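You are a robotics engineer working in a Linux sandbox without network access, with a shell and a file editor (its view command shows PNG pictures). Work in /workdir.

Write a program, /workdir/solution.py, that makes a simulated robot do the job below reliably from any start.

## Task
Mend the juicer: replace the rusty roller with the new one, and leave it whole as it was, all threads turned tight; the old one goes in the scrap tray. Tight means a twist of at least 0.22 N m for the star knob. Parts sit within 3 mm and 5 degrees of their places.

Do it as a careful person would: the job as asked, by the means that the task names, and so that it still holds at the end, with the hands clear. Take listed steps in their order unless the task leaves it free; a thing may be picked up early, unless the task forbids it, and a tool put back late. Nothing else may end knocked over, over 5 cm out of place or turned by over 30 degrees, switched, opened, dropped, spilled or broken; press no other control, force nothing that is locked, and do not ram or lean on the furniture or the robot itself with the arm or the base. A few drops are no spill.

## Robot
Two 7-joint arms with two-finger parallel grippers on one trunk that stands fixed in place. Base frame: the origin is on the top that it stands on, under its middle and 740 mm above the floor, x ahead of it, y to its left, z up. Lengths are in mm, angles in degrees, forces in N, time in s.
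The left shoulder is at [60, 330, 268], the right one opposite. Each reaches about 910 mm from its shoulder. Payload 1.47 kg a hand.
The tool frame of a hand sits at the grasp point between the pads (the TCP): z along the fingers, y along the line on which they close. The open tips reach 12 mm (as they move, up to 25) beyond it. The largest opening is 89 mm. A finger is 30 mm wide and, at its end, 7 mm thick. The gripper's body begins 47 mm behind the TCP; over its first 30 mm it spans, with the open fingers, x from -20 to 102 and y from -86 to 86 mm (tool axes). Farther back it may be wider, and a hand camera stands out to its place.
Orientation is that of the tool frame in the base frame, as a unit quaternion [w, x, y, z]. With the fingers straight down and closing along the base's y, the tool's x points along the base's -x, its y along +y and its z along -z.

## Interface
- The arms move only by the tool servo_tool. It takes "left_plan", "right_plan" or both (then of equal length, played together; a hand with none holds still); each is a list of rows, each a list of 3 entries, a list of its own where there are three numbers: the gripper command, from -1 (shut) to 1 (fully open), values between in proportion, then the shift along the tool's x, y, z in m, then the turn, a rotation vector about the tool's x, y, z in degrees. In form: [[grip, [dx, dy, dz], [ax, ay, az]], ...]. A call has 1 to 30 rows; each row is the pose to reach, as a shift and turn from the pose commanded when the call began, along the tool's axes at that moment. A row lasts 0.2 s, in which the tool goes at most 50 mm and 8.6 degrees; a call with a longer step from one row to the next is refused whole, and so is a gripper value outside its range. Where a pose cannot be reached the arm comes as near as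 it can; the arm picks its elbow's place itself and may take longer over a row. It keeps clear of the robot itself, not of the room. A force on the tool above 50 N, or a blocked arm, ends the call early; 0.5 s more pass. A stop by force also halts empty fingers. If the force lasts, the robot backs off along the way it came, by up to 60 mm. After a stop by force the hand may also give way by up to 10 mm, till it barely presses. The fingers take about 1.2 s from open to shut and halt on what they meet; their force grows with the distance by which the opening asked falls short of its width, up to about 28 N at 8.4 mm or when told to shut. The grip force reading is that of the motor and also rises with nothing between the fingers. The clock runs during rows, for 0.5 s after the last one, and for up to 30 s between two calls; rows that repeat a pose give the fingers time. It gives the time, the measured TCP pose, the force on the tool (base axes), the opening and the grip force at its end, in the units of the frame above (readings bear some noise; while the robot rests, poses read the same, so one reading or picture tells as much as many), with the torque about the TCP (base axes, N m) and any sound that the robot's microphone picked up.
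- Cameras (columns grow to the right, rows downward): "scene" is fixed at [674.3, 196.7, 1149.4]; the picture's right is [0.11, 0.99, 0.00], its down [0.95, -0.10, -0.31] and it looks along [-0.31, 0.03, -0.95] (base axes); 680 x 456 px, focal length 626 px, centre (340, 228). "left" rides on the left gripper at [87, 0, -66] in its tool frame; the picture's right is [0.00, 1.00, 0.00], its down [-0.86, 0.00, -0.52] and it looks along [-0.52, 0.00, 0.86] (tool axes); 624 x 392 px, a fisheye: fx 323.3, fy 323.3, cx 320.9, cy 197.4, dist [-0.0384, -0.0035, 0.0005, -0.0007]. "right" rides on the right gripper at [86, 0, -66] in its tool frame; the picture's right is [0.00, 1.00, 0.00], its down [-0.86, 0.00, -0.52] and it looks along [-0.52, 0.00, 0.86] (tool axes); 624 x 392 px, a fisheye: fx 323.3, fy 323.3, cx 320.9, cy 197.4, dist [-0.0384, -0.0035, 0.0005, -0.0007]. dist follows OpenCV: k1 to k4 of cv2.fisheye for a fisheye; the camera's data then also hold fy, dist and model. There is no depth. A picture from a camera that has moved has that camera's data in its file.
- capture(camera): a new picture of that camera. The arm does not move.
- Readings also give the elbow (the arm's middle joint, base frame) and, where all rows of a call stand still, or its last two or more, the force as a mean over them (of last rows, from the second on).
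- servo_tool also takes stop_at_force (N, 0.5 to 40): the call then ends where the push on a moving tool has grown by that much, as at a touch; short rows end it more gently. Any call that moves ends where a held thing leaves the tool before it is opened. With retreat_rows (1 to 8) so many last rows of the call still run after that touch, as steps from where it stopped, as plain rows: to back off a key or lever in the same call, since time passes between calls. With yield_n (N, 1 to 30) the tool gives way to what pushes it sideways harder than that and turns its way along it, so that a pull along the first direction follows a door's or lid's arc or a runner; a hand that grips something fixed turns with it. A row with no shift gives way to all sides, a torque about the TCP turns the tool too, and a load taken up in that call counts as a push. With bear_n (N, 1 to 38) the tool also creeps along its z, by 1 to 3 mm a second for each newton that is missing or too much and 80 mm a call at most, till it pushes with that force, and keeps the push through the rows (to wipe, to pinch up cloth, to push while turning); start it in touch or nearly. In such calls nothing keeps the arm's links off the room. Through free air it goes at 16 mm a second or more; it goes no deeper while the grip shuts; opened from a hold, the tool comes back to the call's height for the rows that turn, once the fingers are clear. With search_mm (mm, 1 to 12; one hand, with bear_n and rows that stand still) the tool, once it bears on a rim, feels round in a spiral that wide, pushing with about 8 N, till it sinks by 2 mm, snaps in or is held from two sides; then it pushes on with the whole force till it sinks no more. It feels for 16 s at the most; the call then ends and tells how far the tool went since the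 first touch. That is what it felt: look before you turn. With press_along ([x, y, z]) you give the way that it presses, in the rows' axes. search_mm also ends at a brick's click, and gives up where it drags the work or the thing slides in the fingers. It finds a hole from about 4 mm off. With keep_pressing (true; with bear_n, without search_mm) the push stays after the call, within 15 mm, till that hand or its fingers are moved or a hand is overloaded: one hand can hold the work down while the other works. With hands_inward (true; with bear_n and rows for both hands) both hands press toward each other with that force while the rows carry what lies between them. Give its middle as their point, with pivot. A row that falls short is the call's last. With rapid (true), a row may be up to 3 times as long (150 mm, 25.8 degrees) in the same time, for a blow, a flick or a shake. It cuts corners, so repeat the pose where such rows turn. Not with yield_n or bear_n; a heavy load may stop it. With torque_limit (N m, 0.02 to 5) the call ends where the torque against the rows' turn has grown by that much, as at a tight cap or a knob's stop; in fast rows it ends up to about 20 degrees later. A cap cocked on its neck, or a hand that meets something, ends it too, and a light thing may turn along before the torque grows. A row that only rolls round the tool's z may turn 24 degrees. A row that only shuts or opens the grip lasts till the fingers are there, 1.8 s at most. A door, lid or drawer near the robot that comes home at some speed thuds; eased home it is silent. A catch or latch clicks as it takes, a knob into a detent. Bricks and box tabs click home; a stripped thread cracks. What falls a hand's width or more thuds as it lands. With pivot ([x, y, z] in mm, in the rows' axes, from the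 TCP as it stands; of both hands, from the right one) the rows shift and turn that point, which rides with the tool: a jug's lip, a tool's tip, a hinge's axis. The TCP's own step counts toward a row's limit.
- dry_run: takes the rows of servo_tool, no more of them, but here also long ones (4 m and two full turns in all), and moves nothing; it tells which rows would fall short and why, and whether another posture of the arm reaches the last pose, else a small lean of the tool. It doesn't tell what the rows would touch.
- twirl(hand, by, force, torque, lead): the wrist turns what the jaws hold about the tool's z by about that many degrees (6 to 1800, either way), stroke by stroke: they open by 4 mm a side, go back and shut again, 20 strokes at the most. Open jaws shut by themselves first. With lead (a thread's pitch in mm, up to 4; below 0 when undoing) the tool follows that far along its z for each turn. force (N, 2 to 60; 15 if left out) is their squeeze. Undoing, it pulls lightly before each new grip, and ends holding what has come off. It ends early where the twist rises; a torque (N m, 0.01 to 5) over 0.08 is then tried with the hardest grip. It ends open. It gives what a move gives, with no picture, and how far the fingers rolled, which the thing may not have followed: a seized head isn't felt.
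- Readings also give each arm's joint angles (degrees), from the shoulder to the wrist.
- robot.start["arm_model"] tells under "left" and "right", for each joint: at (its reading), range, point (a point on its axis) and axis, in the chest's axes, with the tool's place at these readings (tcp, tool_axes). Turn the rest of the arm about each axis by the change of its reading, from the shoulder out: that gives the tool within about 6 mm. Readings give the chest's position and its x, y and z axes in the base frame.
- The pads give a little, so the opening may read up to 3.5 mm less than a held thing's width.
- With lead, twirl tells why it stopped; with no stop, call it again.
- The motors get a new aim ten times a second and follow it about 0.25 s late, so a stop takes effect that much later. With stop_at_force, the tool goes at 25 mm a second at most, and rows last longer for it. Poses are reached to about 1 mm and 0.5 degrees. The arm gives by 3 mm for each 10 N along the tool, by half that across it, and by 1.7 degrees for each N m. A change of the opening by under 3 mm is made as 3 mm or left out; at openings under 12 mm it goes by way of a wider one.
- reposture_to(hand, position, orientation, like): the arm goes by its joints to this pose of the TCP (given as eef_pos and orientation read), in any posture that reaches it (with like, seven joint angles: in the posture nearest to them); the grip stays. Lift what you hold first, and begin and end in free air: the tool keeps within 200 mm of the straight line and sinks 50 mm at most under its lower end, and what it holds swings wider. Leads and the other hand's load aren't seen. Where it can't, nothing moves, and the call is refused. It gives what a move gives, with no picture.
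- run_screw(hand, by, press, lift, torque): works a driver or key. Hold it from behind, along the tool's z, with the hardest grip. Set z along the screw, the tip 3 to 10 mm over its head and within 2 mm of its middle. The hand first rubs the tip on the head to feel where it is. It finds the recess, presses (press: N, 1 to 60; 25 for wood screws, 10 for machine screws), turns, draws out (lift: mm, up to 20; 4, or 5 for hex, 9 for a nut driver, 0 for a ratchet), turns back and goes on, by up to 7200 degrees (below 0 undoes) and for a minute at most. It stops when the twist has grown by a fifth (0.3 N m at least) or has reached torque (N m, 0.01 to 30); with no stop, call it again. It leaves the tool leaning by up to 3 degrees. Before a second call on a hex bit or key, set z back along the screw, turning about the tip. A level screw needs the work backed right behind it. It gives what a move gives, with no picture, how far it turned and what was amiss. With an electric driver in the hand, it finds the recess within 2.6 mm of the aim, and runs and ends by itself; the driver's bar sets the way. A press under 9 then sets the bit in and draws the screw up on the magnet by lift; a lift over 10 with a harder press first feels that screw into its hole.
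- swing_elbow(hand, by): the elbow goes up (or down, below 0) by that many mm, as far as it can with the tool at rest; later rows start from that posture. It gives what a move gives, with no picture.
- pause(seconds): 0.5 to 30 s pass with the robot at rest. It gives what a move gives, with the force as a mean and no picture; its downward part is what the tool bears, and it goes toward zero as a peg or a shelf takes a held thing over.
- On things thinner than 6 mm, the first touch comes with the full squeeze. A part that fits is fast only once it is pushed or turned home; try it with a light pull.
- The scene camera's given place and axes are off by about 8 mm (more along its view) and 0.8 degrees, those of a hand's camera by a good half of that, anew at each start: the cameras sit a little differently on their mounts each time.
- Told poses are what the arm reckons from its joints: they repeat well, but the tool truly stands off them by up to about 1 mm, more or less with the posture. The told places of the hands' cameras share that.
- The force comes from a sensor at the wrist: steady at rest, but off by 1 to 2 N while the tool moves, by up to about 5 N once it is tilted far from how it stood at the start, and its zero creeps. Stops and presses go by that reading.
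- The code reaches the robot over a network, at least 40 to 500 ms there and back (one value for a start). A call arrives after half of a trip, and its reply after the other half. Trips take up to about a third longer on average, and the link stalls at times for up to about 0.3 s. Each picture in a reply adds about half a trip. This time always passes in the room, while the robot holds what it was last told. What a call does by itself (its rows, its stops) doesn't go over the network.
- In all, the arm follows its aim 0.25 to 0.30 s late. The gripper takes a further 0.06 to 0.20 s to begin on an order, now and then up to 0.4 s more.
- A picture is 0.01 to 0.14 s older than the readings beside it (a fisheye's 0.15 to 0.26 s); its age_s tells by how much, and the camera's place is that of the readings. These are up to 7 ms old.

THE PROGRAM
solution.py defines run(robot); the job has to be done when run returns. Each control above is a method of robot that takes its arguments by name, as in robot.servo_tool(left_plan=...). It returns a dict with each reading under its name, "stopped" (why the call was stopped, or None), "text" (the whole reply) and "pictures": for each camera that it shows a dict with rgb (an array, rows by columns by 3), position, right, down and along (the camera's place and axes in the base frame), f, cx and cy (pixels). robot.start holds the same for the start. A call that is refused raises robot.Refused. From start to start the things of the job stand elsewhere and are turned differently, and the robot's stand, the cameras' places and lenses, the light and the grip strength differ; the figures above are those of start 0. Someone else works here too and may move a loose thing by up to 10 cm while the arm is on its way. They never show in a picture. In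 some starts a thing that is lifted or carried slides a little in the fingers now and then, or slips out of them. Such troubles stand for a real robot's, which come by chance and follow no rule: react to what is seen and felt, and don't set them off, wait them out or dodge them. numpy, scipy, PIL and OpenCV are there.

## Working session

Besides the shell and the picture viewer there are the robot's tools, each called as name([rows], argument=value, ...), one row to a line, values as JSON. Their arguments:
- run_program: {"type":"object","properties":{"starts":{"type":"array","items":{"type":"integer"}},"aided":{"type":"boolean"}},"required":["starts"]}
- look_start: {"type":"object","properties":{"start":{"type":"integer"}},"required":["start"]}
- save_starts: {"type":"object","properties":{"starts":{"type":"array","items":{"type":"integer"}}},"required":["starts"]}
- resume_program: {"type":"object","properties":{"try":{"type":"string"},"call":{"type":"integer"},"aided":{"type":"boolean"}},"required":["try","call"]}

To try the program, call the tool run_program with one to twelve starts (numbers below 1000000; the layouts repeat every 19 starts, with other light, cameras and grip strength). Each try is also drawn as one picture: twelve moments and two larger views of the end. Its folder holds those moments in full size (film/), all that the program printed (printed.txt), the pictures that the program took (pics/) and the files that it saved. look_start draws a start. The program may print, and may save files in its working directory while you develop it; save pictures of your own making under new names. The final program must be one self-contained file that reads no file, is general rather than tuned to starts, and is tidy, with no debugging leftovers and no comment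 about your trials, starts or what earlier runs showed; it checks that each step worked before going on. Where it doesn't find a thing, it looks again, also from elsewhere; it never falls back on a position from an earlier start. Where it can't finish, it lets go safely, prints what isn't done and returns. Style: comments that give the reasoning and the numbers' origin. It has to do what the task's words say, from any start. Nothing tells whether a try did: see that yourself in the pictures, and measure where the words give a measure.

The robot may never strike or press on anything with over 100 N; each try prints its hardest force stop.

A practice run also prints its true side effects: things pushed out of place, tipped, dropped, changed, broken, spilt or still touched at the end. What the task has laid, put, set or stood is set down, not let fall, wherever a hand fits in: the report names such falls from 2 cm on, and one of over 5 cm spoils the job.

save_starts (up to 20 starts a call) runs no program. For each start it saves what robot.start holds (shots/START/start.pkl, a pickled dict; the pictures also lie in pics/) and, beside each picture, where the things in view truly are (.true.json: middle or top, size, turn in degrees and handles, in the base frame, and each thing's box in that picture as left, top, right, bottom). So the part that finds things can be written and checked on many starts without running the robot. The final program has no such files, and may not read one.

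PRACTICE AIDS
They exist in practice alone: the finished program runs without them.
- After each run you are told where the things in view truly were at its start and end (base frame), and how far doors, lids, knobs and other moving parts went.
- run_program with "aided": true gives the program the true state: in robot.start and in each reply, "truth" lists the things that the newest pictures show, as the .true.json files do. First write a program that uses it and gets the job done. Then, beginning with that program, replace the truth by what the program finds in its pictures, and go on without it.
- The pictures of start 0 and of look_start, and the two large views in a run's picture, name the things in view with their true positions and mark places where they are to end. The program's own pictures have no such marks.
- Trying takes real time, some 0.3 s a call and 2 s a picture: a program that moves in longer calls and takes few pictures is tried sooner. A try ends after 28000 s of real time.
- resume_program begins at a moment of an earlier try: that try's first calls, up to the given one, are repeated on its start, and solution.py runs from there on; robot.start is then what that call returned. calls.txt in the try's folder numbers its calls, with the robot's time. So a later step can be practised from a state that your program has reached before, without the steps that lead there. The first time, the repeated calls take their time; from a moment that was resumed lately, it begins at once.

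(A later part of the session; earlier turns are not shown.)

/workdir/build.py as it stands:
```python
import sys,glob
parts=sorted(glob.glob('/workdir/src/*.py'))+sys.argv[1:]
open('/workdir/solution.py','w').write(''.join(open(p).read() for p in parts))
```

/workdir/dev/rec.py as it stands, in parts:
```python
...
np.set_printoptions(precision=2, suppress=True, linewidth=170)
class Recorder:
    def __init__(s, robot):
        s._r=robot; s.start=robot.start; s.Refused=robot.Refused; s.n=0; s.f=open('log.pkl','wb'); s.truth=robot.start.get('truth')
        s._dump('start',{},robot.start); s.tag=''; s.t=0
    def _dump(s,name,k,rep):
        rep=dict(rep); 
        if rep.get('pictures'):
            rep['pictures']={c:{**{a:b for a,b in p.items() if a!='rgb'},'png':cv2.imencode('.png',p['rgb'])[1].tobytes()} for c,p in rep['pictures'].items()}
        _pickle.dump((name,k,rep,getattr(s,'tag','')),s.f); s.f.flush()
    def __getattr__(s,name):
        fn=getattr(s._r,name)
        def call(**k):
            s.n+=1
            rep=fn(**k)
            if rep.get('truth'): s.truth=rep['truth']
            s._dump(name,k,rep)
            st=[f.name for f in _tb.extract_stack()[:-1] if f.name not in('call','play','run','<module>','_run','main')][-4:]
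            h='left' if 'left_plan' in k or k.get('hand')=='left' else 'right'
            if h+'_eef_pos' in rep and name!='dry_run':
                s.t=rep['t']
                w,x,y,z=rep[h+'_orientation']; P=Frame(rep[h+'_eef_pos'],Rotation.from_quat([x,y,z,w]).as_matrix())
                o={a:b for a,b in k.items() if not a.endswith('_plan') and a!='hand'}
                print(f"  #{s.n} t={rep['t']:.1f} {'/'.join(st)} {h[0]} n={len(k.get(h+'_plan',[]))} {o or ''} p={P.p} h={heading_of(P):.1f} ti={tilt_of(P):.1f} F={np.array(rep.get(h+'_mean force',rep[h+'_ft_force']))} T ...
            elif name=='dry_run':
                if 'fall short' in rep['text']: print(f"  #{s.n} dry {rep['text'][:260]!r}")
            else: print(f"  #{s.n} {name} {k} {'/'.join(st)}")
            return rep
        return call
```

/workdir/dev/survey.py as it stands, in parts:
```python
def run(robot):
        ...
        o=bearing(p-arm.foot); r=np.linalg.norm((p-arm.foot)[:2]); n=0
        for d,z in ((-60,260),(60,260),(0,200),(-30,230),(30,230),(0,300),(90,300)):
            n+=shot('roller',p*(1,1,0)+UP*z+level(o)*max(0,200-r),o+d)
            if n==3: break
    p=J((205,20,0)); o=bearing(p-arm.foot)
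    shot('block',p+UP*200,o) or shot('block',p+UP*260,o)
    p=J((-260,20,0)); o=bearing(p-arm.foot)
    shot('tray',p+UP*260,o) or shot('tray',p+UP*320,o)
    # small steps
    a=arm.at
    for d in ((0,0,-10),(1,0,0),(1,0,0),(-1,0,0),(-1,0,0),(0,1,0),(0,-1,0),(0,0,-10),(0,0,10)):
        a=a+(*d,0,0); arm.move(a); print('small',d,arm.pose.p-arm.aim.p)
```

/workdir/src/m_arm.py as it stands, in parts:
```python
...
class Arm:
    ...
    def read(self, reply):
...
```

run_program(starts=[0,1,2,3,5,7,8,9,13,14,17,18], aided=true)

```text
start 0: the program crashed; ended at 0 s after 0 calls; force stops 0; side effects: none; picture: runs/009_start0/film.png
truly, at the start (base frame, mm): roller middle [354.0, 250.0, 82.0], turned 45.0 degrees; roller middle [591.0, 459.0, 62.0], turned 37.0 degrees; roller middle [341.0, 295.0, 82.0], turned 45.0 degrees; green cheek plate middle [356.0, 280.0, 145.0], turned 45.0 degrees; star knob middle [301.0, 216.0, 145.0], turned 45.0 degrees; star knob middle [420.0, 335.0, 145.0], turned 45.0 degrees; rusty roller middle [387.0, 283.0, 82.0], turned 45.0 degrees; cane scrap top [163.0, 106.0, 4.0], turned 45.0 degrees; leaflet middle [232.0, 577.0, 133.0], turned 35.0 degrees
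truly, at the end (base frame, mm): roller middle [354.0, 250.0, 82.0], turned 45.0 degrees; roller middle [591.0, 459.0, 62.0], turned 37.0 degrees; roller middle [341.0, 295.0, 82.0], turned 45.0 degrees; green cheek plate middle [356.0, 280.0, 145.0], turned 45.0 degrees; star knob middle [301.0, 216.0, 145.0], turned 45.0 degrees; star knob middle [420.0, 335.0, 145.0], turned 45.0 degrees; rusty roller middle [387.0, 283.0, 82.0], turned 45.0 degrees; cane scrap top [163.0, 106.0, 4.0], turned 45.0 degrees; leaflet middle [232.0, 577.0, 133.0], turned 35.0 degrees
Traceback (most recent call last):
  File "solution.py", line 532, in run
    robot=Recorder(robot)
  File "solution.py", line 505, in __init__
    s._dump('start',{},robot.start); s.tag=''; s.t=0
    ~~~~~~~^^^^^^^^^^^^^^^^^^^^^^^^
  File "solution.py", line 510, in _dump
    _pickle.dump((name,k,rep,getattr(s,'tag','')),s.f); s.f.flush()
    ~~~~~~~~~~~~^^^^^^^^^^^^^^^^^^^^^^^^^^^^^^^^^^^^^^
AttributeError: Can't get local object 'Recorder.__getattr__.<locals>.call'

start 1: the program crashed; ended at 0 s after 0 calls; force stops 0; side effects: none; picture: runs/009_start1/film.png
truly, at the start (base frame, mm): roller middle [247.0, 281.0, 82.0], turned -135.0 degrees; roller middle [-17.0, 216.0, 62.0], turned -91.0 degrees; roller middle [259.0, 235.0, 82.0], turned -135.0 degrees; green cheek plate middle [245.0, 250.0, 145.0], turned -135.0 degrees; star knob middle [300.0, 314.0, 145.0], turned -135.0 degrees; star knob middle [181.0, 195.0, 145.0], turned -135.0 degrees; rusty roller middle [214.0, 248.0, 82.0], turned -135.0 degrees; cane scrap top [438.0, 424.0, 4.0], turned -135.0 degrees; leaflet middle [492.0, 93.0, 133.0], turned -140.0 degrees; scrap tray middle [438.0, 424.0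, 18.0], turned -135.0 degrees
truly, at the end (base frame, mm): roller middle [247.0, 281.0, 82.0], turned -135.0 degrees; roller middle [-17.0, 216.0, 62.0], turned -91.0 degrees; roller middle [259.0, 235.0, 82.0], turned -135.0 degrees; green cheek plate middle [245.0, 250.0, 145.0], turned -135.0 degrees; star knob middle [300.0, 314.0, 145.0], turned -135.0 degrees; star knob middle [181.0, 195.0, 145.0], turned -135.0 degrees; rusty roller middle [214.0, 248.0, 82.0], turned -135.0 degrees; cane scrap top [438.0, 424.0, 4.0], turned -135.0 degrees; leaflet middle [492.0, 93.0, 133.0], turned -140.0 degrees; scrap tray middle [438.0, 424.0, 18.0], turned -135.0 degrees
Traceback (most recent call last):
  File "solution.py", line 532, in run
    robot=Recorder(robot)
  File "solution.py", line 505, in __init__
    s._dump('start',{},robot.start); s.tag=''; s.t=0
    ~~~~~~~^^^^^^^^^^^^^^^^^^^^^^^^
  File "solution.py", line 510, in _dump
    _pickle.dump((name,k,rep,getattr(s,'tag','')),s.f); s.f.flush()
    ~~~~~~~~~~~~^^^^^^^^^^^^^^^^^^^^^^^^^^^^^^^^^^^^^^
AttributeError: Can't get local object 'Recorder.__getattr__.<locals>.call'

start 2: the program crashed; ended at 0 s after 0 calls; force stops 0; side effects: none; picture: runs/009_start2/film.png
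truly, at the start (base frame, mm): roller middle [318.0, 281.0, 82.0], turned -135.0 degrees; roller middle [105.0, 10.0, 62.0], turned 22.0 degrees; roller middle [330.0, 236.0, 82.0], turned -135.0 degrees; green cheek plate middle [316.0, 250.0, 145.0], turned -135.0 degrees; star knob middle [370.0, 314.0, 145.0], turned -135.0 degrees; star knob middle [252.0, 195.0, 145.0], turned -135.0 degrees; rusty roller middle [285.0, 248.0, 82.0], turned -135.0 degrees; cane scrap top [509.0, 424.0, 4.0], turned -135.0 degrees; leaflet middle [540.0, 47.0, 133.0], turned -132.0 degrees; scrap tray middle [509.0, 424.0, 18.0], turned -135.0 degrees
truly, at the end (base frame, mm): roller middle [318.0, 281.0, 82.0], turned -135.0 degrees; roller middle [105.0, 10.0, 62.0], turned 22.0 degrees; roller middle [330.0, 236.0, 82.0], turned -135.0 degrees; green cheek plate middle [316.0, 250.0, 145.0], turned -135.0 degrees; star knob middle [370.0, 314.0, 145.0], turned -135.0 degrees; star knob middle [252.0, 195.0, 145.0], turned -135.0 degrees; rusty roller middle [285.0, 248.0, 82.0], turned -135.0 degrees; cane scrap top [509.0, 424.0, 4.0], turned -135.0 degrees; leaflet middle [540.0, 47.0, 133.0], turned -132.0 degrees; scrap tray middle [509.0, 424.0, 18.0], turned -135.0 degrees
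Traceback (most recent call last):
  File "solution.py", line 532, in run
    robot=Recorder(robot)
  File "solution.py", line 505, in __init__
    s._dump('start',{},robot.start); s.tag=''; s.t=0
    ~~~~~~~^^^^^^^^^^^^^^^^^^^^^^^^
  File "solution.py", line 510, in _dump
    _pickle.dump((name,k,rep,getattr(s,'tag','')),s.f); s.f.flush()
    ~~~~~~~~~~~~^^^^^^^^^^^^^^^^^^^^^^^^^^^^^^^^^^^^^^
AttributeError: Can't get local object 'Recorder.__getattr__.<locals>.call'

start 3: the program crashed; ended at 0 s after 0 calls; force stops 0; side effects: none; picture: runs/009_start3/film.png
truly, at the start (base frame, mm): roller middle [318.0, 285.0, 82.0], turned 45.0 degrees; roller middle [178.0, 429.0, 62.0], turned -94.0 degrees; roller middle [306.0, 330.0, 82.0], turned 45.0 degrees; green cheek plate middle [321.0, 316.0, 145.0], turned 45.0 degrees; star knob middle [266.0, 252.0, 145.0], turned 45.0 degrees; star knob middle [385.0, 371.0, 145.0], turned 45.0 degrees; rusty roller middle [352.0, 318.0, 82.0], turned 45.0 degrees; cane scrap top [127.0, 141.0, 4.0], turned 45.0 degrees
truly, at the end (base frame, mm): roller middle [318.0, 285.0, 82.0], turned 45.0 degrees; roller middle [178.0, 429.0, 62.0], turned -94.0 degrees; roller middle [306.0, 330.0, 82.0], turned 45.0 degrees; green cheek plate middle [321.0, 316.0, 145.0], turned 45.0 degrees; star knob middle [266.0, 252.0, 145.0], turned 45.0 degrees; star knob middle [385.0, 371.0, 145.0], turned 45.0 degrees; rusty roller middle [352.0, 318.0, 82.0], turned 45.0 degrees; cane scrap top [127.0, 141.0, 4.0], turned 45.0 degrees
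Traceback (most recent call last):
  File "solution.py", line 532, in run
    robot=Recorder(robot)
  File "solution.py", line 505, in __init__
    s._dump('start',{},robot.start); s.tag=''; s.t=0
    ~~~~~~~^^^^^^^^^^^^^^^^^^^^^^^^
  File "solution.py", line 510, in _dump
    _pickle.dump((name,k,rep,getattr(s,'tag','')),s.f); s.f.flush()
    ~~~~~~~~~~~~^^^^^^^^^^^^^^^^^^^^^^^^^^^^^^^^^^^^^^
AttributeError: Can't get local object 'Recorder.__getattr__.<locals>.call'

start 5: the program crashed; ended at 0 s after 0 calls; force stops 0; side effects: none; picture: runs/009_start5/film.png
truly, at the start (base frame, mm): roller middle [285.0, -318.0, 82.0], turned -45.0 degrees; roller middle [435.0, -395.0, 41.0], turned -27.0 degrees; roller middle [330.0, -306.0, 82.0], turned -45.0 degrees; green cheek plate middle [316.0, -321.0, 145.0], turned -45.0 degrees; star knob middle [252.0, -266.0, 145.0], turned -45.0 degrees; star knob middle [370.0, -385.0, 145.0], turned -45.0 degrees; rusty roller middle [318.0, -352.0, 82.0], turned -45.0 degrees; cane scrap top [141.0, -127.0, 4.0], turned -45.0 degrees; scrap tray middle [141.0, -127.0, 18.0], turned -45.0 degrees
truly, at the end (base frame, mm): roller middle [285.0, -318.0, 82.0], turned -45.0 degrees; roller middle [435.0, -395.0, 41.0], turned -27.0 degrees; roller middle [330.0, -306.0, 82.0], turned -45.0 degrees; green cheek plate middle [316.0, -321.0, 145.0], turned -45.0 degrees; star knob middle [252.0, -266.0, 145.0], turned -45.0 degrees; star knob middle [370.0, -385.0, 145.0], turned -45.0 degrees; rusty roller middle [318.0, -352.0, 82.0], turned -45.0 degrees; cane scrap top [141.0, -127.0, 4.0], turned -45.0 degrees; scrap tray middle [141.0, -127.0, 18.0], turned -45.0 degrees
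Traceback (most recent call last):
  File "solution.py", line 532, in run
    robot=Recorder(robot)
  File "solution.py", line 505, in __init__
    s._dump('start',{},robot.start); s.tag=''; s.t=0
    ~~~~~~~^^^^^^^^^^^^^^^^^^^^^^^^
  File "solution.py", line 510, in _dump
    _pickle.dump((name,k,rep,getattr(s,'tag','')),s.f); s.f.flush()
    ~~~~~~~~~~~~^^^^^^^^^^^^^^^^^^^^^^^^^^^^^^^^^^^^^^
AttributeError: Can't get local object 'Recorder.__getattr__.<locals>.call'

start 7: the program crashed; ended at 0 s after 0 calls; force stops 0; side effects: none; picture: runs/009_start7/film.png
truly, at the start (base frame, mm): roller middle [247.0, 281.0, 82.0], turned -135.0 degrees; roller middle [184.0, 5.0, 22.0], turned -139.0 degrees; roller middle [259.0, 235.0, 82.0], turned -135.0 degrees; green cheek plate middle [245.0, 250.0, 145.0], turned -135.0 degrees; star knob middle [300.0, 314.0, 145.0], turned -135.0 degrees; star knob middle [181.0, 195.0, 145.0], turned -135.0 degrees; rusty roller middle [214.0, 248.0, 82.0], turned -135.0 degrees; cane scrap top [438.0, 424.0, 4.0], turned -135.0 degrees; leaflet middle [448.0, 19.0, 133.0], turned -143.0 degrees; scrap tray middle [438.0, 424.0, 18.0], turned -135.0 degrees
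truly, at the end (base frame, mm): roller middle [247.0, 281.0, 82.0], turned -135.0 degrees; roller middle [184.0, 5.0, 22.0], turned -139.0 degrees; roller middle [259.0, 235.0, 82.0], turned -135.0 degrees; green cheek plate middle [245.0, 250.0, 145.0], turned -135.0 degrees; star knob middle [300.0, 314.0, 145.0], turned -135.0 degrees; star knob middle [181.0, 195.0, 145.0], turned -135.0 degrees; rusty roller middle [214.0, 248.0, 82.0], turned -135.0 degrees; cane scrap top [438.0, 424.0, 4.0], turned -135.0 degrees; leaflet middle [448.0, 19.0, 133.0], turned -143.0 degrees; scrap tray middle [438.0, 424.0, 18.0], turned -135.0 degrees
Traceback (most recent call last):
  File "solution.py", line 532, in run
    robot=Recorder(robot)
  File "solution.py", line 505, in __init__
    s._dump('start',{},robot.start); s.tag=''; s.t=0
    ~~~~~~~^^^^^^^^^^^^^^^^^^^^^^^^
  File "solution.py", line 510, in _dump
    _pickle.dump((name,k,rep,getattr(s,'tag','')),s.f); s.f.flush()
    ~~~~~~~~~~~~^^^^^^^^^^^^^^^^^^^^^^^^^^^^^^^^^^^^^^
AttributeError: Can't get local object 'Recorder.__getattr__.<locals>.call'

start 8: the program crashed; ended at 0 s after 0 calls; force stops 0; side effects: none; picture: runs/009_start8/film.png
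truly, at the start (base frame, mm): roller middle [285.0, -318.0, 82.0], turned -45.0 degrees; roller middle [567.0, -385.0, 22.0], turned 135.0 degrees; roller middle [330.0, -306.0, 82.0], turned -45.0 degrees; green cheek plate middle [316.0, -321.0, 145.0], turned -45.0 degrees; star knob middle [252.0, -266.0, 145.0], turned -45.0 degrees; star knob middle [370.0, -385.0, 145.0], turned -45.0 degrees; rusty roller middle [318.0, -352.0, 82.0], turned -45.0 degrees; cane scrap top [141.0, -127.0, 4.0], turned -45.0 degrees; leaflet middle [532.0, -162.0, 133.0], turned -28.0 degrees; scrap tray middle [141.0, -127.0, 18.0], turned -45.0 degrees
truly, at the end (base frame, mm): roller middle [285.0, -318.0, 82.0], turned -45.0 degrees; roller middle [567.0, -385.0, 22.0], turned 135.0 degrees; roller middle [330.0, -306.0, 82.0], turned -45.0 degrees; green cheek plate middle [316.0, -321.0, 145.0], turned -45.0 degrees; star knob middle [252.0, -266.0, 145.0], turned -45.0 degrees; star knob middle [370.0, -385.0, 145.0], turned -45.0 degrees; rusty roller middle [318.0, -352.0, 82.0], turned -45.0 degrees; cane scrap top [141.0, -127.0, 4.0], turned -45.0 degrees; leaflet middle [532.0, -162.0, 133.0], turned -28.0 degrees; scrap tray middle [141.0, -127.0, 18.0], turned -45.0 degrees
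Traceback (most recent call last):
  File "solution.py", line 532, in run
    robot=Recorder(robot)
  File "solution.py", line 505, in __init__
    s._dump('start',{},robot.start); s.tag=''; s.t=0
    ~~~~~~~^^^^^^^^^^^^^^^^^^^^^^^^
  File "solution.py", line 510, in _dump
    _pickle.dump((name,k,rep,getattr(s,'tag','')),s.f); s.f.flush()
    ~~~~~~~~~~~~^^^^^^^^^^^^^^^^^^^^^^^^^^^^^^^^^^^^^^
AttributeError: Can't get local object 'Recorder.__getattr__.<locals>.call'

start 9: the program crashed; ended at 0 s after 0 calls; force stops 0; side effects: none; picture: runs/009_start9/film.png
truly, at the start (base frame, mm): roller middle [285.0, -318.0, 82.0], turned -45.0 degrees; roller middle [499.0, -583.0, 22.0], turned 173.0 degrees; roller middle [330.0, -306.0, 82.0], turned -45.0 degrees; green cheek plate middle [316.0, -321.0, 145.0], turned -45.0 degrees; star knob middle [252.0, -266.0, 145.0], turned -45.0 degrees; star knob middle [370.0, -385.0, 145.0], turned -45.0 degrees; rusty roller middle [318.0, -352.0, 82.0], turned -45.0 degrees; cane scrap top [141.0, -127.0, 4.0], turned -45.0 degrees; leaflet middle [537.0, -71.0, 133.0], turned -28.0 degrees; scrap tray middle [141.0, -127.0, 18.0], turned -45.0 degrees
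truly, at the end (base frame, mm): roller middle [285.0, -318.0, 82.0], turned -45.0 degrees; roller middle [499.0, -583.0, 22.0], turned 173.0 degrees; roller middle [330.0, -306.0, 82.0], turned -45.0 degrees; green cheek plate middle [316.0, -321.0, 145.0], turned -45.0 degrees; star knob middle [252.0, -266.0, 145.0], turned -45.0 degrees; star knob middle [370.0, -385.0, 145.0], turned -45.0 degrees; rusty roller middle [318.0, -352.0, 82.0], turned -45.0 degrees; cane scrap top [141.0, -127.0, 4.0], turned -45.0 degrees; leaflet middle [537.0, -71.0, 133.0], turned -28.0 degrees; scrap tray middle [141.0, -127.0, 18.0], turned -45.0 degrees
Traceback (most recent call last):
  File "solution.py", line 532, in run
    robot=Recorder(robot)
  File "solution.py", line 505, in __init__
    s._dump('start',{},robot.start); s.tag=''; s.t=0
    ~~~~~~~^^^^^^^^^^^^^^^^^^^^^^^^
  File "solution.py", line 510, in _dump
    _pickle.dump((name,k,rep,getattr(s,'tag','')),s.f); s.f.flush()
    ~~~~~~~~~~~~^^^^^^^^^^^^^^^^^^^^^^^^^^^^^^^^^^^^^^
AttributeError: Can't get local object 'Recorder.__getattr__.<locals>.call'

start 13: the program crashed; ended at 0 s after 0 calls; force stops 0; side effects: none; picture: runs/009_start13/film.png
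truly, at the start (base frame, mm): roller middle [318.0, 281.0, 82.0], turned -135.0 degrees; roller middle [229.0, 110.0, 62.0], turned -74.0 degrees; roller middle [330.0, 236.0, 82.0], turned -135.0 degrees; green cheek plate middle [316.0, 250.0, 145.0], turned -135.0 degrees; star knob middle [370.0, 314.0, 145.0], turned -135.0 degrees; star knob middle [252.0, 195.0, 145.0], turned -135.0 degrees; rusty roller middle [285.0, 248.0, 82.0], turned -135.0 degrees; cane scrap top [509.0, 424.0, 4.0], turned -135.0 degrees; leaflet middle [464.0, 4.0, 133.0], turned -150.0 degrees; scrap tray middle [509.0, 424.0, 18.0], turned -135.0 degrees
truly, at the end (base frame, mm): roller middle [318.0, 281.0, 82.0], turned -135.0 degrees; roller middle [229.0, 110.0, 62.0], turned -74.0 degrees; roller middle [330.0, 236.0, 82.0], turned -135.0 degrees; green cheek plate middle [316.0, 250.0, 145.0], turned -135.0 degrees; star knob middle [370.0, 314.0, 145.0], turned -135.0 degrees; star knob middle [252.0, 195.0, 145.0], turned -135.0 degrees; rusty roller middle [285.0, 248.0, 82.0], turned -135.0 degrees; cane scrap top [509.0, 424.0, 4.0], turned -135.0 degrees; leaflet middle [464.0, 4.0, 133.0], turned -150.0 degrees; scrap tray middle [509.0, 424.0, 18.0], turned -135.0 degrees
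Traceback (most recent call last):
  File "solution.py", line 532, in run
    robot=Recorder(robot)
  File "solution.py", line 505, in __init__
    s._dump('start',{},robot.start); s.tag=''; s.t=0
    ~~~~~~~^^^^^^^^^^^^^^^^^^^^^^^^
  File "solution.py", line 510, in _dump
    _pickle.dump((name,k,rep,getattr(s,'tag','')),s.f); s.f.flush()
    ~~~~~~~~~~~~^^^^^^^^^^^^^^^^^^^^^^^^^^^^^^^^^^^^^^
AttributeError: Can't get local object 'Recorder.__getattr__.<locals>.call'

start 14: the program crashed; ended at 0 s after 0 calls; force stops 0; side effects: none; picture: runs/009_start14/film.png
truly, at the start (base frame, mm): roller middle [285.0, -318.0, 82.0], turned -45.0 degrees; roller middle [210.0, -416.0, 62.0], turned -98.0 degrees; roller middle [330.0, -306.0, 82.0], turned -45.0 degrees; green cheek plate middle [316.0, -321.0, 145.0], turned -45.0 degrees; star knob middle [252.0, -266.0, 145.0], turned -45.0 degrees; star knob middle [370.0, -385.0, 145.0], turned -45.0 degrees; rusty roller middle [318.0, -352.0, 82.0], turned -45.0 degrees; cane scrap top [141.0, -127.0, 4.0], turned -45.0 degrees; leaflet middle [516.0, -65.0, 133.0], turned -27.0 degrees
truly, at the end (base frame, mm): roller middle [285.0, -318.0, 82.0], turned -45.0 degrees; roller middle [210.0, -416.0, 62.0], turned -98.0 degrees; roller middle [330.0, -306.0, 82.0], turned -45.0 degrees; green cheek plate middle [316.0, -321.0, 145.0], turned -45.0 degrees; star knob middle [252.0, -266.0, 145.0], turned -45.0 degrees; star knob middle [370.0, -385.0, 145.0], turned -45.0 degrees; rusty roller middle [318.0, -352.0, 82.0], turned -45.0 degrees; cane scrap top [141.0, -127.0, 4.0], turned -45.0 degrees; leaflet middle [516.0, -65.0, 133.0], turned -27.0 degrees
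Traceback (most recent call last):
  File "solution.py", line 532, in run
    robot=Recorder(robot)
  File "solution.py", line 505, in __init__
    s._dump('start',{},robot.start); s.tag=''; s.t=0
    ~~~~~~~^^^^^^^^^^^^^^^^^^^^^^^^
  File "solution.py", line 510, in _dump
    _pickle.dump((name,k,rep,getattr(s,'tag','')),s.f); s.f.flush()
    ~~~~~~~~~~~~^^^^^^^^^^^^^^^^^^^^^^^^^^^^^^^^^^^^^^
AttributeError: Can't get local object 'Recorder.__getattr__.<locals>.call'

start 17: the program crashed; ended at 0 s after 0 calls; force stops 0; side effects: none; picture: runs/009_start17/film.png
truly, at the start (base frame, mm): roller middle [318.0, 281.0, 82.0], turned -135.0 degrees; roller middle [147.0, 185.0, 22.0], turned 26.0 degrees; roller middle [330.0, 235.0, 82.0], turned -135.0 degrees; green cheek plate middle [316.0, 250.0, 145.0], turned -135.0 degrees; star knob middle [371.0, 314.0, 145.0], turned -135.0 degrees; star knob middle [252.0, 195.0, 145.0], turned -135.0 degrees; rusty roller middle [285.0, 248.0, 82.0], turned -135.0 degrees; cane scrap top [509.0, 424.0, 4.0], turned -135.0 degrees; leaflet middle [608.0, 140.0, 133.0], turned -115.0 degrees; scrap tray middle [509.0, 424.0, 18.0], turned -135.0 degrees
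truly, at the end (base frame, mm): roller middle [318.0, 281.0, 82.0], turned -135.0 degrees; roller middle [147.0, 185.0, 22.0], turned 26.0 degrees; roller middle [330.0, 235.0, 82.0], turned -135.0 degrees; green cheek plate middle [316.0, 250.0, 145.0], turned -135.0 degrees; star knob middle [371.0, 314.0, 145.0], turned -135.0 degrees; star knob middle [252.0, 195.0, 145.0], turned -135.0 degrees; rusty roller middle [285.0, 248.0, 82.0], turned -135.0 degrees; cane scrap top [509.0, 424.0, 4.0], turned -135.0 degrees; leaflet middle [608.0, 140.0, 133.0], turned -115.0 degrees; scrap tray middle [509.0, 424.0, 18.0], turned -135.0 degrees
Traceback (most recent call last):
  File "solution.py", line 532, in run
    robot=Recorder(robot)
  File "solution.py", line 505, in __init__
    s._dump('start',{},robot.start); s.tag=''; s.t=0
    ~~~~~~~^^^^^^^^^^^^^^^^^^^^^^^^
  File "solution.py", line 510, in _dump
    _pickle.dump((name,k,rep,getattr(s,'tag','')),s.f); s.f.flush()
    ~~~~~~~~~~~~^^^^^^^^^^^^^^^^^^^^^^^^^^^^^^^^^^^^^^
AttributeError: Can't get local object 'Recorder.__getattr__.<locals>.call'

start 18: the program crashed; ended at 0 s after 0 calls; force stops 0; side effects: none; picture: runs/009_start18/film.png
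truly, at the start (base frame, mm): roller middle [247.0, 281.0, 82.0], turned -135.0 degrees; roller middle [177.0, 363.0, 62.0], turned 72.0 degrees; roller middle [260.0, 235.0, 82.0], turned -135.0 degrees; green cheek plate middle [245.0, 250.0, 145.0], turned -135.0 degrees; star knob middle [300.0, 314.0, 145.0], turned -135.0 degrees; star knob middle [181.0, 195.0, 145.0], turned -135.0 degrees; rusty roller middle [214.0, 248.0, 82.0], turned -135.0 degrees; cane scrap top [438.0, 424.0, 4.0], turned -135.0 degrees; leaflet middle [464.0, 58.0, 133.0], turned -134.0 degrees; scrap tray middle [438.0, 424.0, 18.0], turned -135.0 degrees
truly, at the end (base frame, mm): roller middle [247.0, 281.0, 82.0], turned -135.0 degrees; roller middle [177.0, 363.0, 62.0], turned 72.0 degrees; roller middle [260.0, 235.0, 82.0], turned -135.0 degrees; green cheek plate middle [245.0, 250.0, 145.0], turned -135.0 degrees; star knob middle [300.0, 314.0, 145.0], turned -135.0 degrees; star knob middle [181.0, 195.0, 145.0], turned -135.0 degrees; rusty roller middle [214.0, 248.0, 82.0], turned -135.0 degrees; cane scrap top [438.0, 424.0, 4.0], turned -135.0 degrees; leaflet middle [464.0, 58.0, 133.0], turned -134.0 degrees; scrap tray middle [438.0, 424.0, 18.0], turned -135.0 degrees
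Traceback (most recent call last):
  File "solution.py", line 532, in run
    robot=Recorder(robot)
  File "solution.py", line 505, in __init__
    s._dump('start',{},robot.start); s.tag=''; s.t=0
    ~~~~~~~^^^^^^^^^^^^^^^^^^^^^^^^
  File "solution.py", line 510, in _dump
    _pickle.dump((name,k,rep,getattr(s,'tag','')),s.f); s.f.flush()
    ~~~~~~~~~~~~^^^^^^^^^^^^^^^^^^^^^^^^^^^^^^^^^^^^^^
AttributeError: Can't get local object 'Recorder.__getattr__.<locals>.call'
```

```bash
cd /workdir && rm -rf runs/009_* && sed -i "s/s._dump('start',{},robot.start); s.tag=''; s.t=0/s.tag=''; s.t=0; s._dump('start',{},robot.start)/" dev/rec.py && python3 build.py dev/rec.py dev/survey.py && python3 dev/fake.py 0 | tail -2; rm -f log.pkl
```

```text
  #49 t=69.9 move l n=3  p=[163. 106. 250.] h=-65.4 ti=0.0 F=[ 0. -0.  0.] T=[0. 0. 0.] op=88.8 gf=0.1 q=[ 73 -48  -6 152  -5  76   5]
small (0, 0, 10) [ 0. -0.  0.]
```

run_program(starts=[5,7], aided=true)

```text
start 5: the program ran to its end; ended at 76 s after 50 calls; force stops 0; side effects: none; picture: runs/010_start5/film.png
truly, at the start (base frame, mm): roller middle [285.0, -318.0, 82.0], turned -45.0 degrees; roller middle [435.0, -395.0, 41.0], turned -27.0 degrees; roller middle [330.0, -306.0, 82.0], turned -45.0 degrees; green cheek plate middle [316.0, -321.0, 145.0], turned -45.0 degrees; star knob middle [252.0, -266.0, 145.0], turned -45.0 degrees; star knob middle [370.0, -385.0, 145.0], turned -45.0 degrees; rusty roller middle [318.0, -352.0, 82.0], turned -45.0 degrees; cane scrap top [141.0, -127.0, 4.0], turned -45.0 degrees; scrap tray middle [141.0, -127.0, 18.0], turned -45.0 degrees
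truly, at the end (base frame, mm): roller middle [285.0, -318.0, 82.0], turned -45.0 degrees; roller middle [435.0, -395.0, 41.0], turned -27.0 degrees; roller middle [330.0, -306.0, 82.0], turned -45.0 degrees; green cheek plate middle [316.0, -321.0, 145.0], turned -45.0 degrees; star knob middle [252.0, -266.0, 145.0], turned -45.0 degrees; star knob middle [370.0, -385.0, 145.0], turned -45.0 degrees; rusty roller middle [318.0, -352.0, 82.0], turned -45.0 degrees; cane scrap top [141.0, -127.0, 4.0], turned -45.0 degrees; scrap tray middle [141.0, -127.0, 18.0], turned -45.0 degrees
 r n=4  p=[ 470.2 -456.6  199.8] h=-17.1 ti=-0.1 F=[-0.3 -0.1 -0.3] T=[ 0.02 -0.05  0.  ] op=88.8 gf=0.0 q=[-24  -6   7 128   1  58  -1]
track [-0.28  0.36  0.2 ] [ 0.1  -0.13  0.05]
  #38 capture {'camera': 'right'} _run_module_as_main/_run_code/shot
  #40 t=64.2 _run_code/shot/travel/move r n=15  p=[ 141.6 -127.2  260.6] h=67.7 ti=0.2 F=[-0.4 -0.2  0. ] T=[ 0.04 -0.05  0.  ] op=88.8 gf=0.1 q=[ 23 -65  29 151  26  90 -32]
track [ 0.25 -0.28 -0.6 ] [-0.13  0.19  0.34]
  #41 capture {'camera': 'right'} _run_module_as_main/_run_code/shot
  #42 t=65.8 _run_module_as_main/_run_code/move r n=3  p=[ 142.  -127.6  250.8] h=67.6 ti=0.1 F=[-0.7  0.2  0. ] T=[-0.02 -0.1   0.  ] op=88.8 gf=0.1 q=[ 22 -65  30 153  27  89 -32]
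small (0, 0, -10) [ 0.23 -0.06  0.8 ]
  #43 t=67.0 _run_module_as_main/_run_code/move r n=3  p=[ 142.8 -126.8  250. ] h=67.6 ti=0.2 F=[-0.8  0.   0. ] T=[ 0.01 -0.12  0.  ] op=88.8 gf=0.0 q=[ 22 -65  30 153  27  89 -32]
small (1, 0, 0) [0.03 0.74 0.  ]
  #44 t=68.4 _run_module_as_main/_run_code/move r n=3  p=[ 143.4 -127.6  250.8] h=67.6 ti=0.2 F=[-0.4  0.2  0. ] T=[-0.02 -0.05  0.  ] op=88.8 gf=0.2 q=[ 22 -65  30 153  27  89 -32]
small (1, 0, 0) [-0.37 -0.06  0.8 ]
  #45 t=69.7 _run_module_as_main/_run_code/move r n=3  p=[ 143.4 -127.6  250.8] h=67.6 ti=0.2 F=[-0.3  0.2  0.1] T=[-0.03 -0.05  0.  ] op=88.8 gf=0.0 q=[ 22 -65  30 153  27  89 -32]
small (-1, 0, 0) [ 0.63 -0.06  0.8 ]
  #46 t=70.9 _run_module_as_main/_run_code/move r n=3  p=[ 141.9 -127.3  250.7] h=67.6 ti=0.2 F=[-0.9  0.1  0. ] T=[-0.01 -0.14  0.  ] op=88.8 gf=0.0 q=[ 23 -65  30 153  27  89 -32]
small (-1, 0, 0) [0.13 0.24 0.7 ]
  #47 t=72.2 _run_module_as_main/_run_code/move r n=3  p=[ 142.1 -126.1  250.8] h=67.6 ti=0.2 F=[-0.6 -0.1  0.1] T=[ 0.02 -0.1   0.  ] op=88.8 gf=0.2 q=[ 22 -65  30 153  27  89 -32]
small (0, 1, 0) [0.33 0.44 0.8 ]
  #48 t=73.5 _run_module_as_main/_run_code/move r n=3  p=[ 141.8 -127.4  250.6] h=67.6 ti=0.2 F=[-0.7 -0.1 -0.1] T=[ 0.02 -0.1   0.  ] op=88.8 gf=0.1 q=[ 23 -65  30 153  27  89 -32]
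small (0, -1, 0) [0.03 0.14 0.6 ]
  #49 t=74.8 _run_module_as_main/_run_code/move r n=3  p=[ 141.9 -127.7  240.2] h=67.6 ti=0.2 F=[-0.4 -0.1 -0.2] T=[ 0.01 -0.07  0.  ] op=88.8 gf=0.1 q=[ 23 -66  30 154  28  88 -32]
small (0, 0, -10) [ 0.13 -0.16  0.2 ]
  #50 t=76.1 _run_module_as_main/_run_code/move r n=3  p=[ 142.3 -127.8  250.5] h=67.6 ti=0.2 F=[-0.6  0.   0. ] T=[ 0.01 -0.1   0.  ] op=88.8 gf=0.0 q=[ 23 -65  30 153  27  89 -32]
small (0, 0, 10) [ 0.53 -0.26  0.5 ]

start 7: the program ran to its end; ended at 90 s after 51 calls; force stops 0; side effects: none; picture: runs/010_start7/film.png
truly, at the start (base frame, mm): roller middle [247.0, 281.0, 82.0], turned -135.0 degrees; roller middle [184.0, 5.0, 22.0], turned -139.0 degrees; roller middle [259.0, 235.0, 82.0], turned -135.0 degrees; green cheek plate middle [245.0, 250.0, 145.0], turned -135.0 degrees; star knob middle [300.0, 314.0, 145.0], turned -135.0 degrees; star knob middle [181.0, 195.0, 145.0], turned -135.0 degrees; rusty roller middle [214.0, 248.0, 82.0], turned -135.0 degrees; cane scrap top [438.0, 424.0, 4.0], turned -135.0 degrees; leaflet middle [448.0, 19.0, 133.0], turned -143.0 degrees; scrap tray middle [438.0, 424.0, 18.0], turned -135.0 degrees
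truly, at the end (base frame, mm): roller middle [247.0, 281.0, 82.0], turned -135.0 degrees; roller middle [184.0, 5.0, 22.0], turned -139.0 degrees; roller middle [259.0, 235.0, 82.0], turned -135.0 degrees; green cheek plate middle [245.0, 250.0, 145.0], turned -135.0 degrees; star knob middle [300.0, 314.0, 145.0], turned -135.0 degrees; star knob middle [181.0, 195.0, 145.0], turned -135.0 degrees; rusty roller middle [214.0, 248.0, 82.0], turned -135.0 degrees; cane scrap top [438.0, 424.0, 4.0], turned -135.0 degrees; scrap tray middle [438.0, 424.0, 18.0], turned -135.0 degrees; leaflet middle [448.0, 19.0, 133.0], turned -143.0 degrees
run_code/shot
  #38 t=71.2 _run_code/shot/travel/move l n=5  p=[109.   95.3 201.1] h=-78.3 ti=0.4 F=[-0.3 -0.1  0.1] T=[ 0.02 -0.03  0.  ] op=88.8 gf=0.0 q=[ 74 -49   4 160   3  68  -3]
track [-0.01  0.67 -1.1 ] [0.04 0.41 0.33]
  #39 capture {'camera': 'left'} _run_module_as_main/_run_code/shot
  #41 t=76.2 _run_code/shot/travel/move l n=16  p=[439.  424.8 260.2] h=13.8 ti=-0.1 F=[-0.1 -0.1  0.1] T=[0. 0. 0.] op=88.8 gf=0.0 q=[ 35 -23 -42 128 -16  70  14]
track [ 0.66 -0.42 -0.2 ] [ 0.01 -0.11  0.19]
  #42 capture {'camera': 'left'} _run_module_as_main/_run_code/shot
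  #43 t=78.2 _run_module_as_main/_run_code/move l n=3  p=[438.6 423.6 249.9] h=13.8 ti=0.0 F=[0.  0.3 0.4] T=[-0.03  0.02  0.01] op=88.8 gf=0.0 q=[ 34 -23 -43 129 -16  68  14]
small (0, 0, -10) [ 0.14 -0.63 -0.1 ]
  #44 t=79.7 _run_module_as_main/_run_code/move l n=3  p=[439.7 423.9 249.8] h=13.8 ti=0.0 F=[ 0.  -0.1  0.1] T=[0.02 0.02 0.01] op=88.8 gf=0.0 q=[ 34 -22 -43 129 -16  68  14]
small (1, 0, 0) [ 0.24 -0.33 -0.2 ]
  #45 t=81.2 _run_module_as_main/_run_code/move l n=3  p=[440.7 423.6 249.9] h=13.8 ti=0.0 F=[ 0.  -0.1  0.2] T=[0.02 0.02 0.01] op=88.8 gf=0.1 q=[ 35 -22 -43 129 -16  68  14]
small (1, 0, 0) [ 0.24 -0.63 -0.1 ]
  #46 t=82.7 _run_module_as_main/_run_code/move l n=3  p=[439.8 423.9 249.6] h=13.8 ti=-0.0 F=[ 0.1  0.3 -0.1] T=[-0.04  0.03  0.01] op=88.8 gf=0.0 q=[ 34 -22 -43 129 -16  68  14]
small (-1, 0, 0) [ 0.34 -0.33 -0.4 ]
  #47 t=84.2 _run_module_as_main/_run_code/move l n=3  p=[438.5 423.5 249.7] h=13.8 ti=-0.0 F=[ 0.   0.3 -0.1] T=[-0.04  0.02  0.  ] op=88.8 gf=0.1 q=[ 34 -23 -43 129 -16  68  14]
small (-1, 0, 0) [ 0.04 -0.73 -0.3 ]
  #48 t=85.6 _run_module_as_main/_run_code/move l n=3  p=[438.9 424.4 249.7] h=13.8 ti=0.0 F=[ 0.4 -0.2  0.3] T=[0.03 0.07 0.  ] op=88.8 gf=0.1 q=[ 34 -22 -43 129 -16  68  14]
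small (0, 1, 0) [ 0.44 -0.83 -0.3 ]
  #49 t=87.1 _run_module_as_main/_run_code/move l n=3  p=[438.9 424.4 249.7] h=13.8 ti=0.0 F=[0.2 0.  0.3] T=[0.   0.05 0.  ] op=88.8 gf=0.2 q=[ 34 -22 -43 129 -16  68  14]
small (0, -1, 0) [ 0.44  0.17 -0.3 ]
  #50 t=88.6 _run_module_as_main/_run_code/move l n=3  p=[438.9 424.2 239.8] h=13.8 ti=-0.1 F=[ 0.1 -0.2  0.2] T=[0.05 0.02 0.  ] op=88.8 gf=0.1 q=[ 34 -22 -43 131 -16  67  14]
small (0, 0, -10) [ 0.44 -0.03 -0.2 ]
  #51 t=90.1 _run_module_as_main/_run_code/move l n=3  p=[438.5 424.2 249.5] h=13.8 ti=0.0 F=[-0.2  0.1  0.2] T=[-0.02 -0.01  0.  ] op=88.8 gf=0.3 q=[ 34 -22 -42 129 -16  68  14]
small (0, 0, 10) [ 0.04 -0.03 -0.5 ]
```

```bash
cd /workdir && python3 - <<'E'
s=open('dev/rec.py').read()
s=s.replace("class Recorder:","_LOG=open('trace.txt','w')\ndef dbg(*a): print(*a,file=_LOG,flush=True)\nclass Recorder:")
s=s.replace('print(f"  #','dbg(f"  #').replace("'_run','main')","'_run','main','_run_code','_run_module_as_main')")
open('dev/rec.py','w').write(s)
s=open('dev/survey.py').read().replace("print(","dbg(")
i=s.index("    # small steps"); s=s[:i]
open('dev/survey.py','w').write(s)
E
python3 build.py dev/rec.py dev/survey.py && python3 dev/fake.py 0 | tail -2; tail -1 trace.txt; rm -f log.pkl trace.txt; head -12 runs/010_start7/printed.txt; grep -i "dry\|TROUBLE\|no route\|swing" runs/010_*/printed.txt
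```

```text
===== 0
  #40 capture {'camera': 'left'} shot
  #1 t=1.4 _run_module_as_main/_run_code l n=0 {'by': 200} p=[308.2 393.5 379. ] h=180.0 ti=-0.0 F=[-0.1  0.   0.2] T=[ 0.   -0.01  0.01] op=88.8 gf=0.1 q=[-32 -43  10 127   7  95 156] SHORT
  #2 t=2.5 _run_module_as_main/_run_code r n=0 {'by': 200} p=[462.6   4.5 348. ] h=-179.9 ti=0.0 F=[ 0.   0.  -0.1] T=[0. 0. 0.] op=88.8 gf=0.0 q=[  29   10   12   86   -2   85 -139] SHORT
  #4 t=7.8 _run_module_as_main/_run_code/travel/move r n=20  p=[ 212.7 -178.9  347.2] h=22.6 ti=-0.1 F=[-0.2 -0.3 -0.2] T=[ 0.04 -0.01  0.  ] op=0.0 gf=22.3 q=[ 10 -56  18 137  15  98   0]
  #5 t=9.5 _run_module_as_main/_run_code/travel/move r n=4  p=[ 201.4 -188.1  329.8] h=15.1 ti=0.2 F=[ 0.   0.  -0.2] T=[ 0.01 -0.01  0.  ] op=0.0 gf=22.5 q=[  8 -61  19 141  16  98   5]
parked [ 201.35 -188.55  330.     15.      0.  ] [340.97 285.64 330.  ]
  #6 t=14.5 _run_code/shot/travel/move l n=20  p=[257.6 304.6 378.9] h=23.8 ti=0.2 F=[ 0.1 -0.1 -0.1] T=[0.02 0.04 0.02] op=88.8 gf=0.1 q=[ 22 -53  -7 132  -6 101  41]
  #7 t=19.3 _run_code/shot/travel/move l n=20  p=[206.7 217.4 379.2] h=-132.7 ti=0.1 F=[ 0.1  0.3 -0.2] T=[-0.04  0.02  0.  ] op=88.8 gf=0.1 q=[ 84 -62 -19 132 -17 108 -64]
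  #8 t=21.0 _run_code/shot/travel/move l n=4  p=[206.4 217.2 300.1] h=-132.6 ti=-0.0 F=[0.  0.1 0.2] T=[-0.02  0.03  0.01] op=88.8 gf=0.0 q=[ 82 -69 -22 147 -21  99 -63]
track [ 0.54 -0.24 -0.1 ] [-0.1  -0.05 -0.05]
  #9 capture {'camera': 'left'} _run_module_as_main/_run_code/shot
  #11 t=25.2 _run_code/shot/travel/move l n=12  p=[267.8 211.9 299.8] h=-57.8 ti=-0.2 F=[-0.1  0.   0. ] T=[ 0.01 -0.01  0.  ] op=88.8 gf=0.0 q=[ 57 -52 -18 143 -14  87 -11]
track [ 0.63 -0.29  0.2 ] [ 0.15 -0.21  0.13]
```

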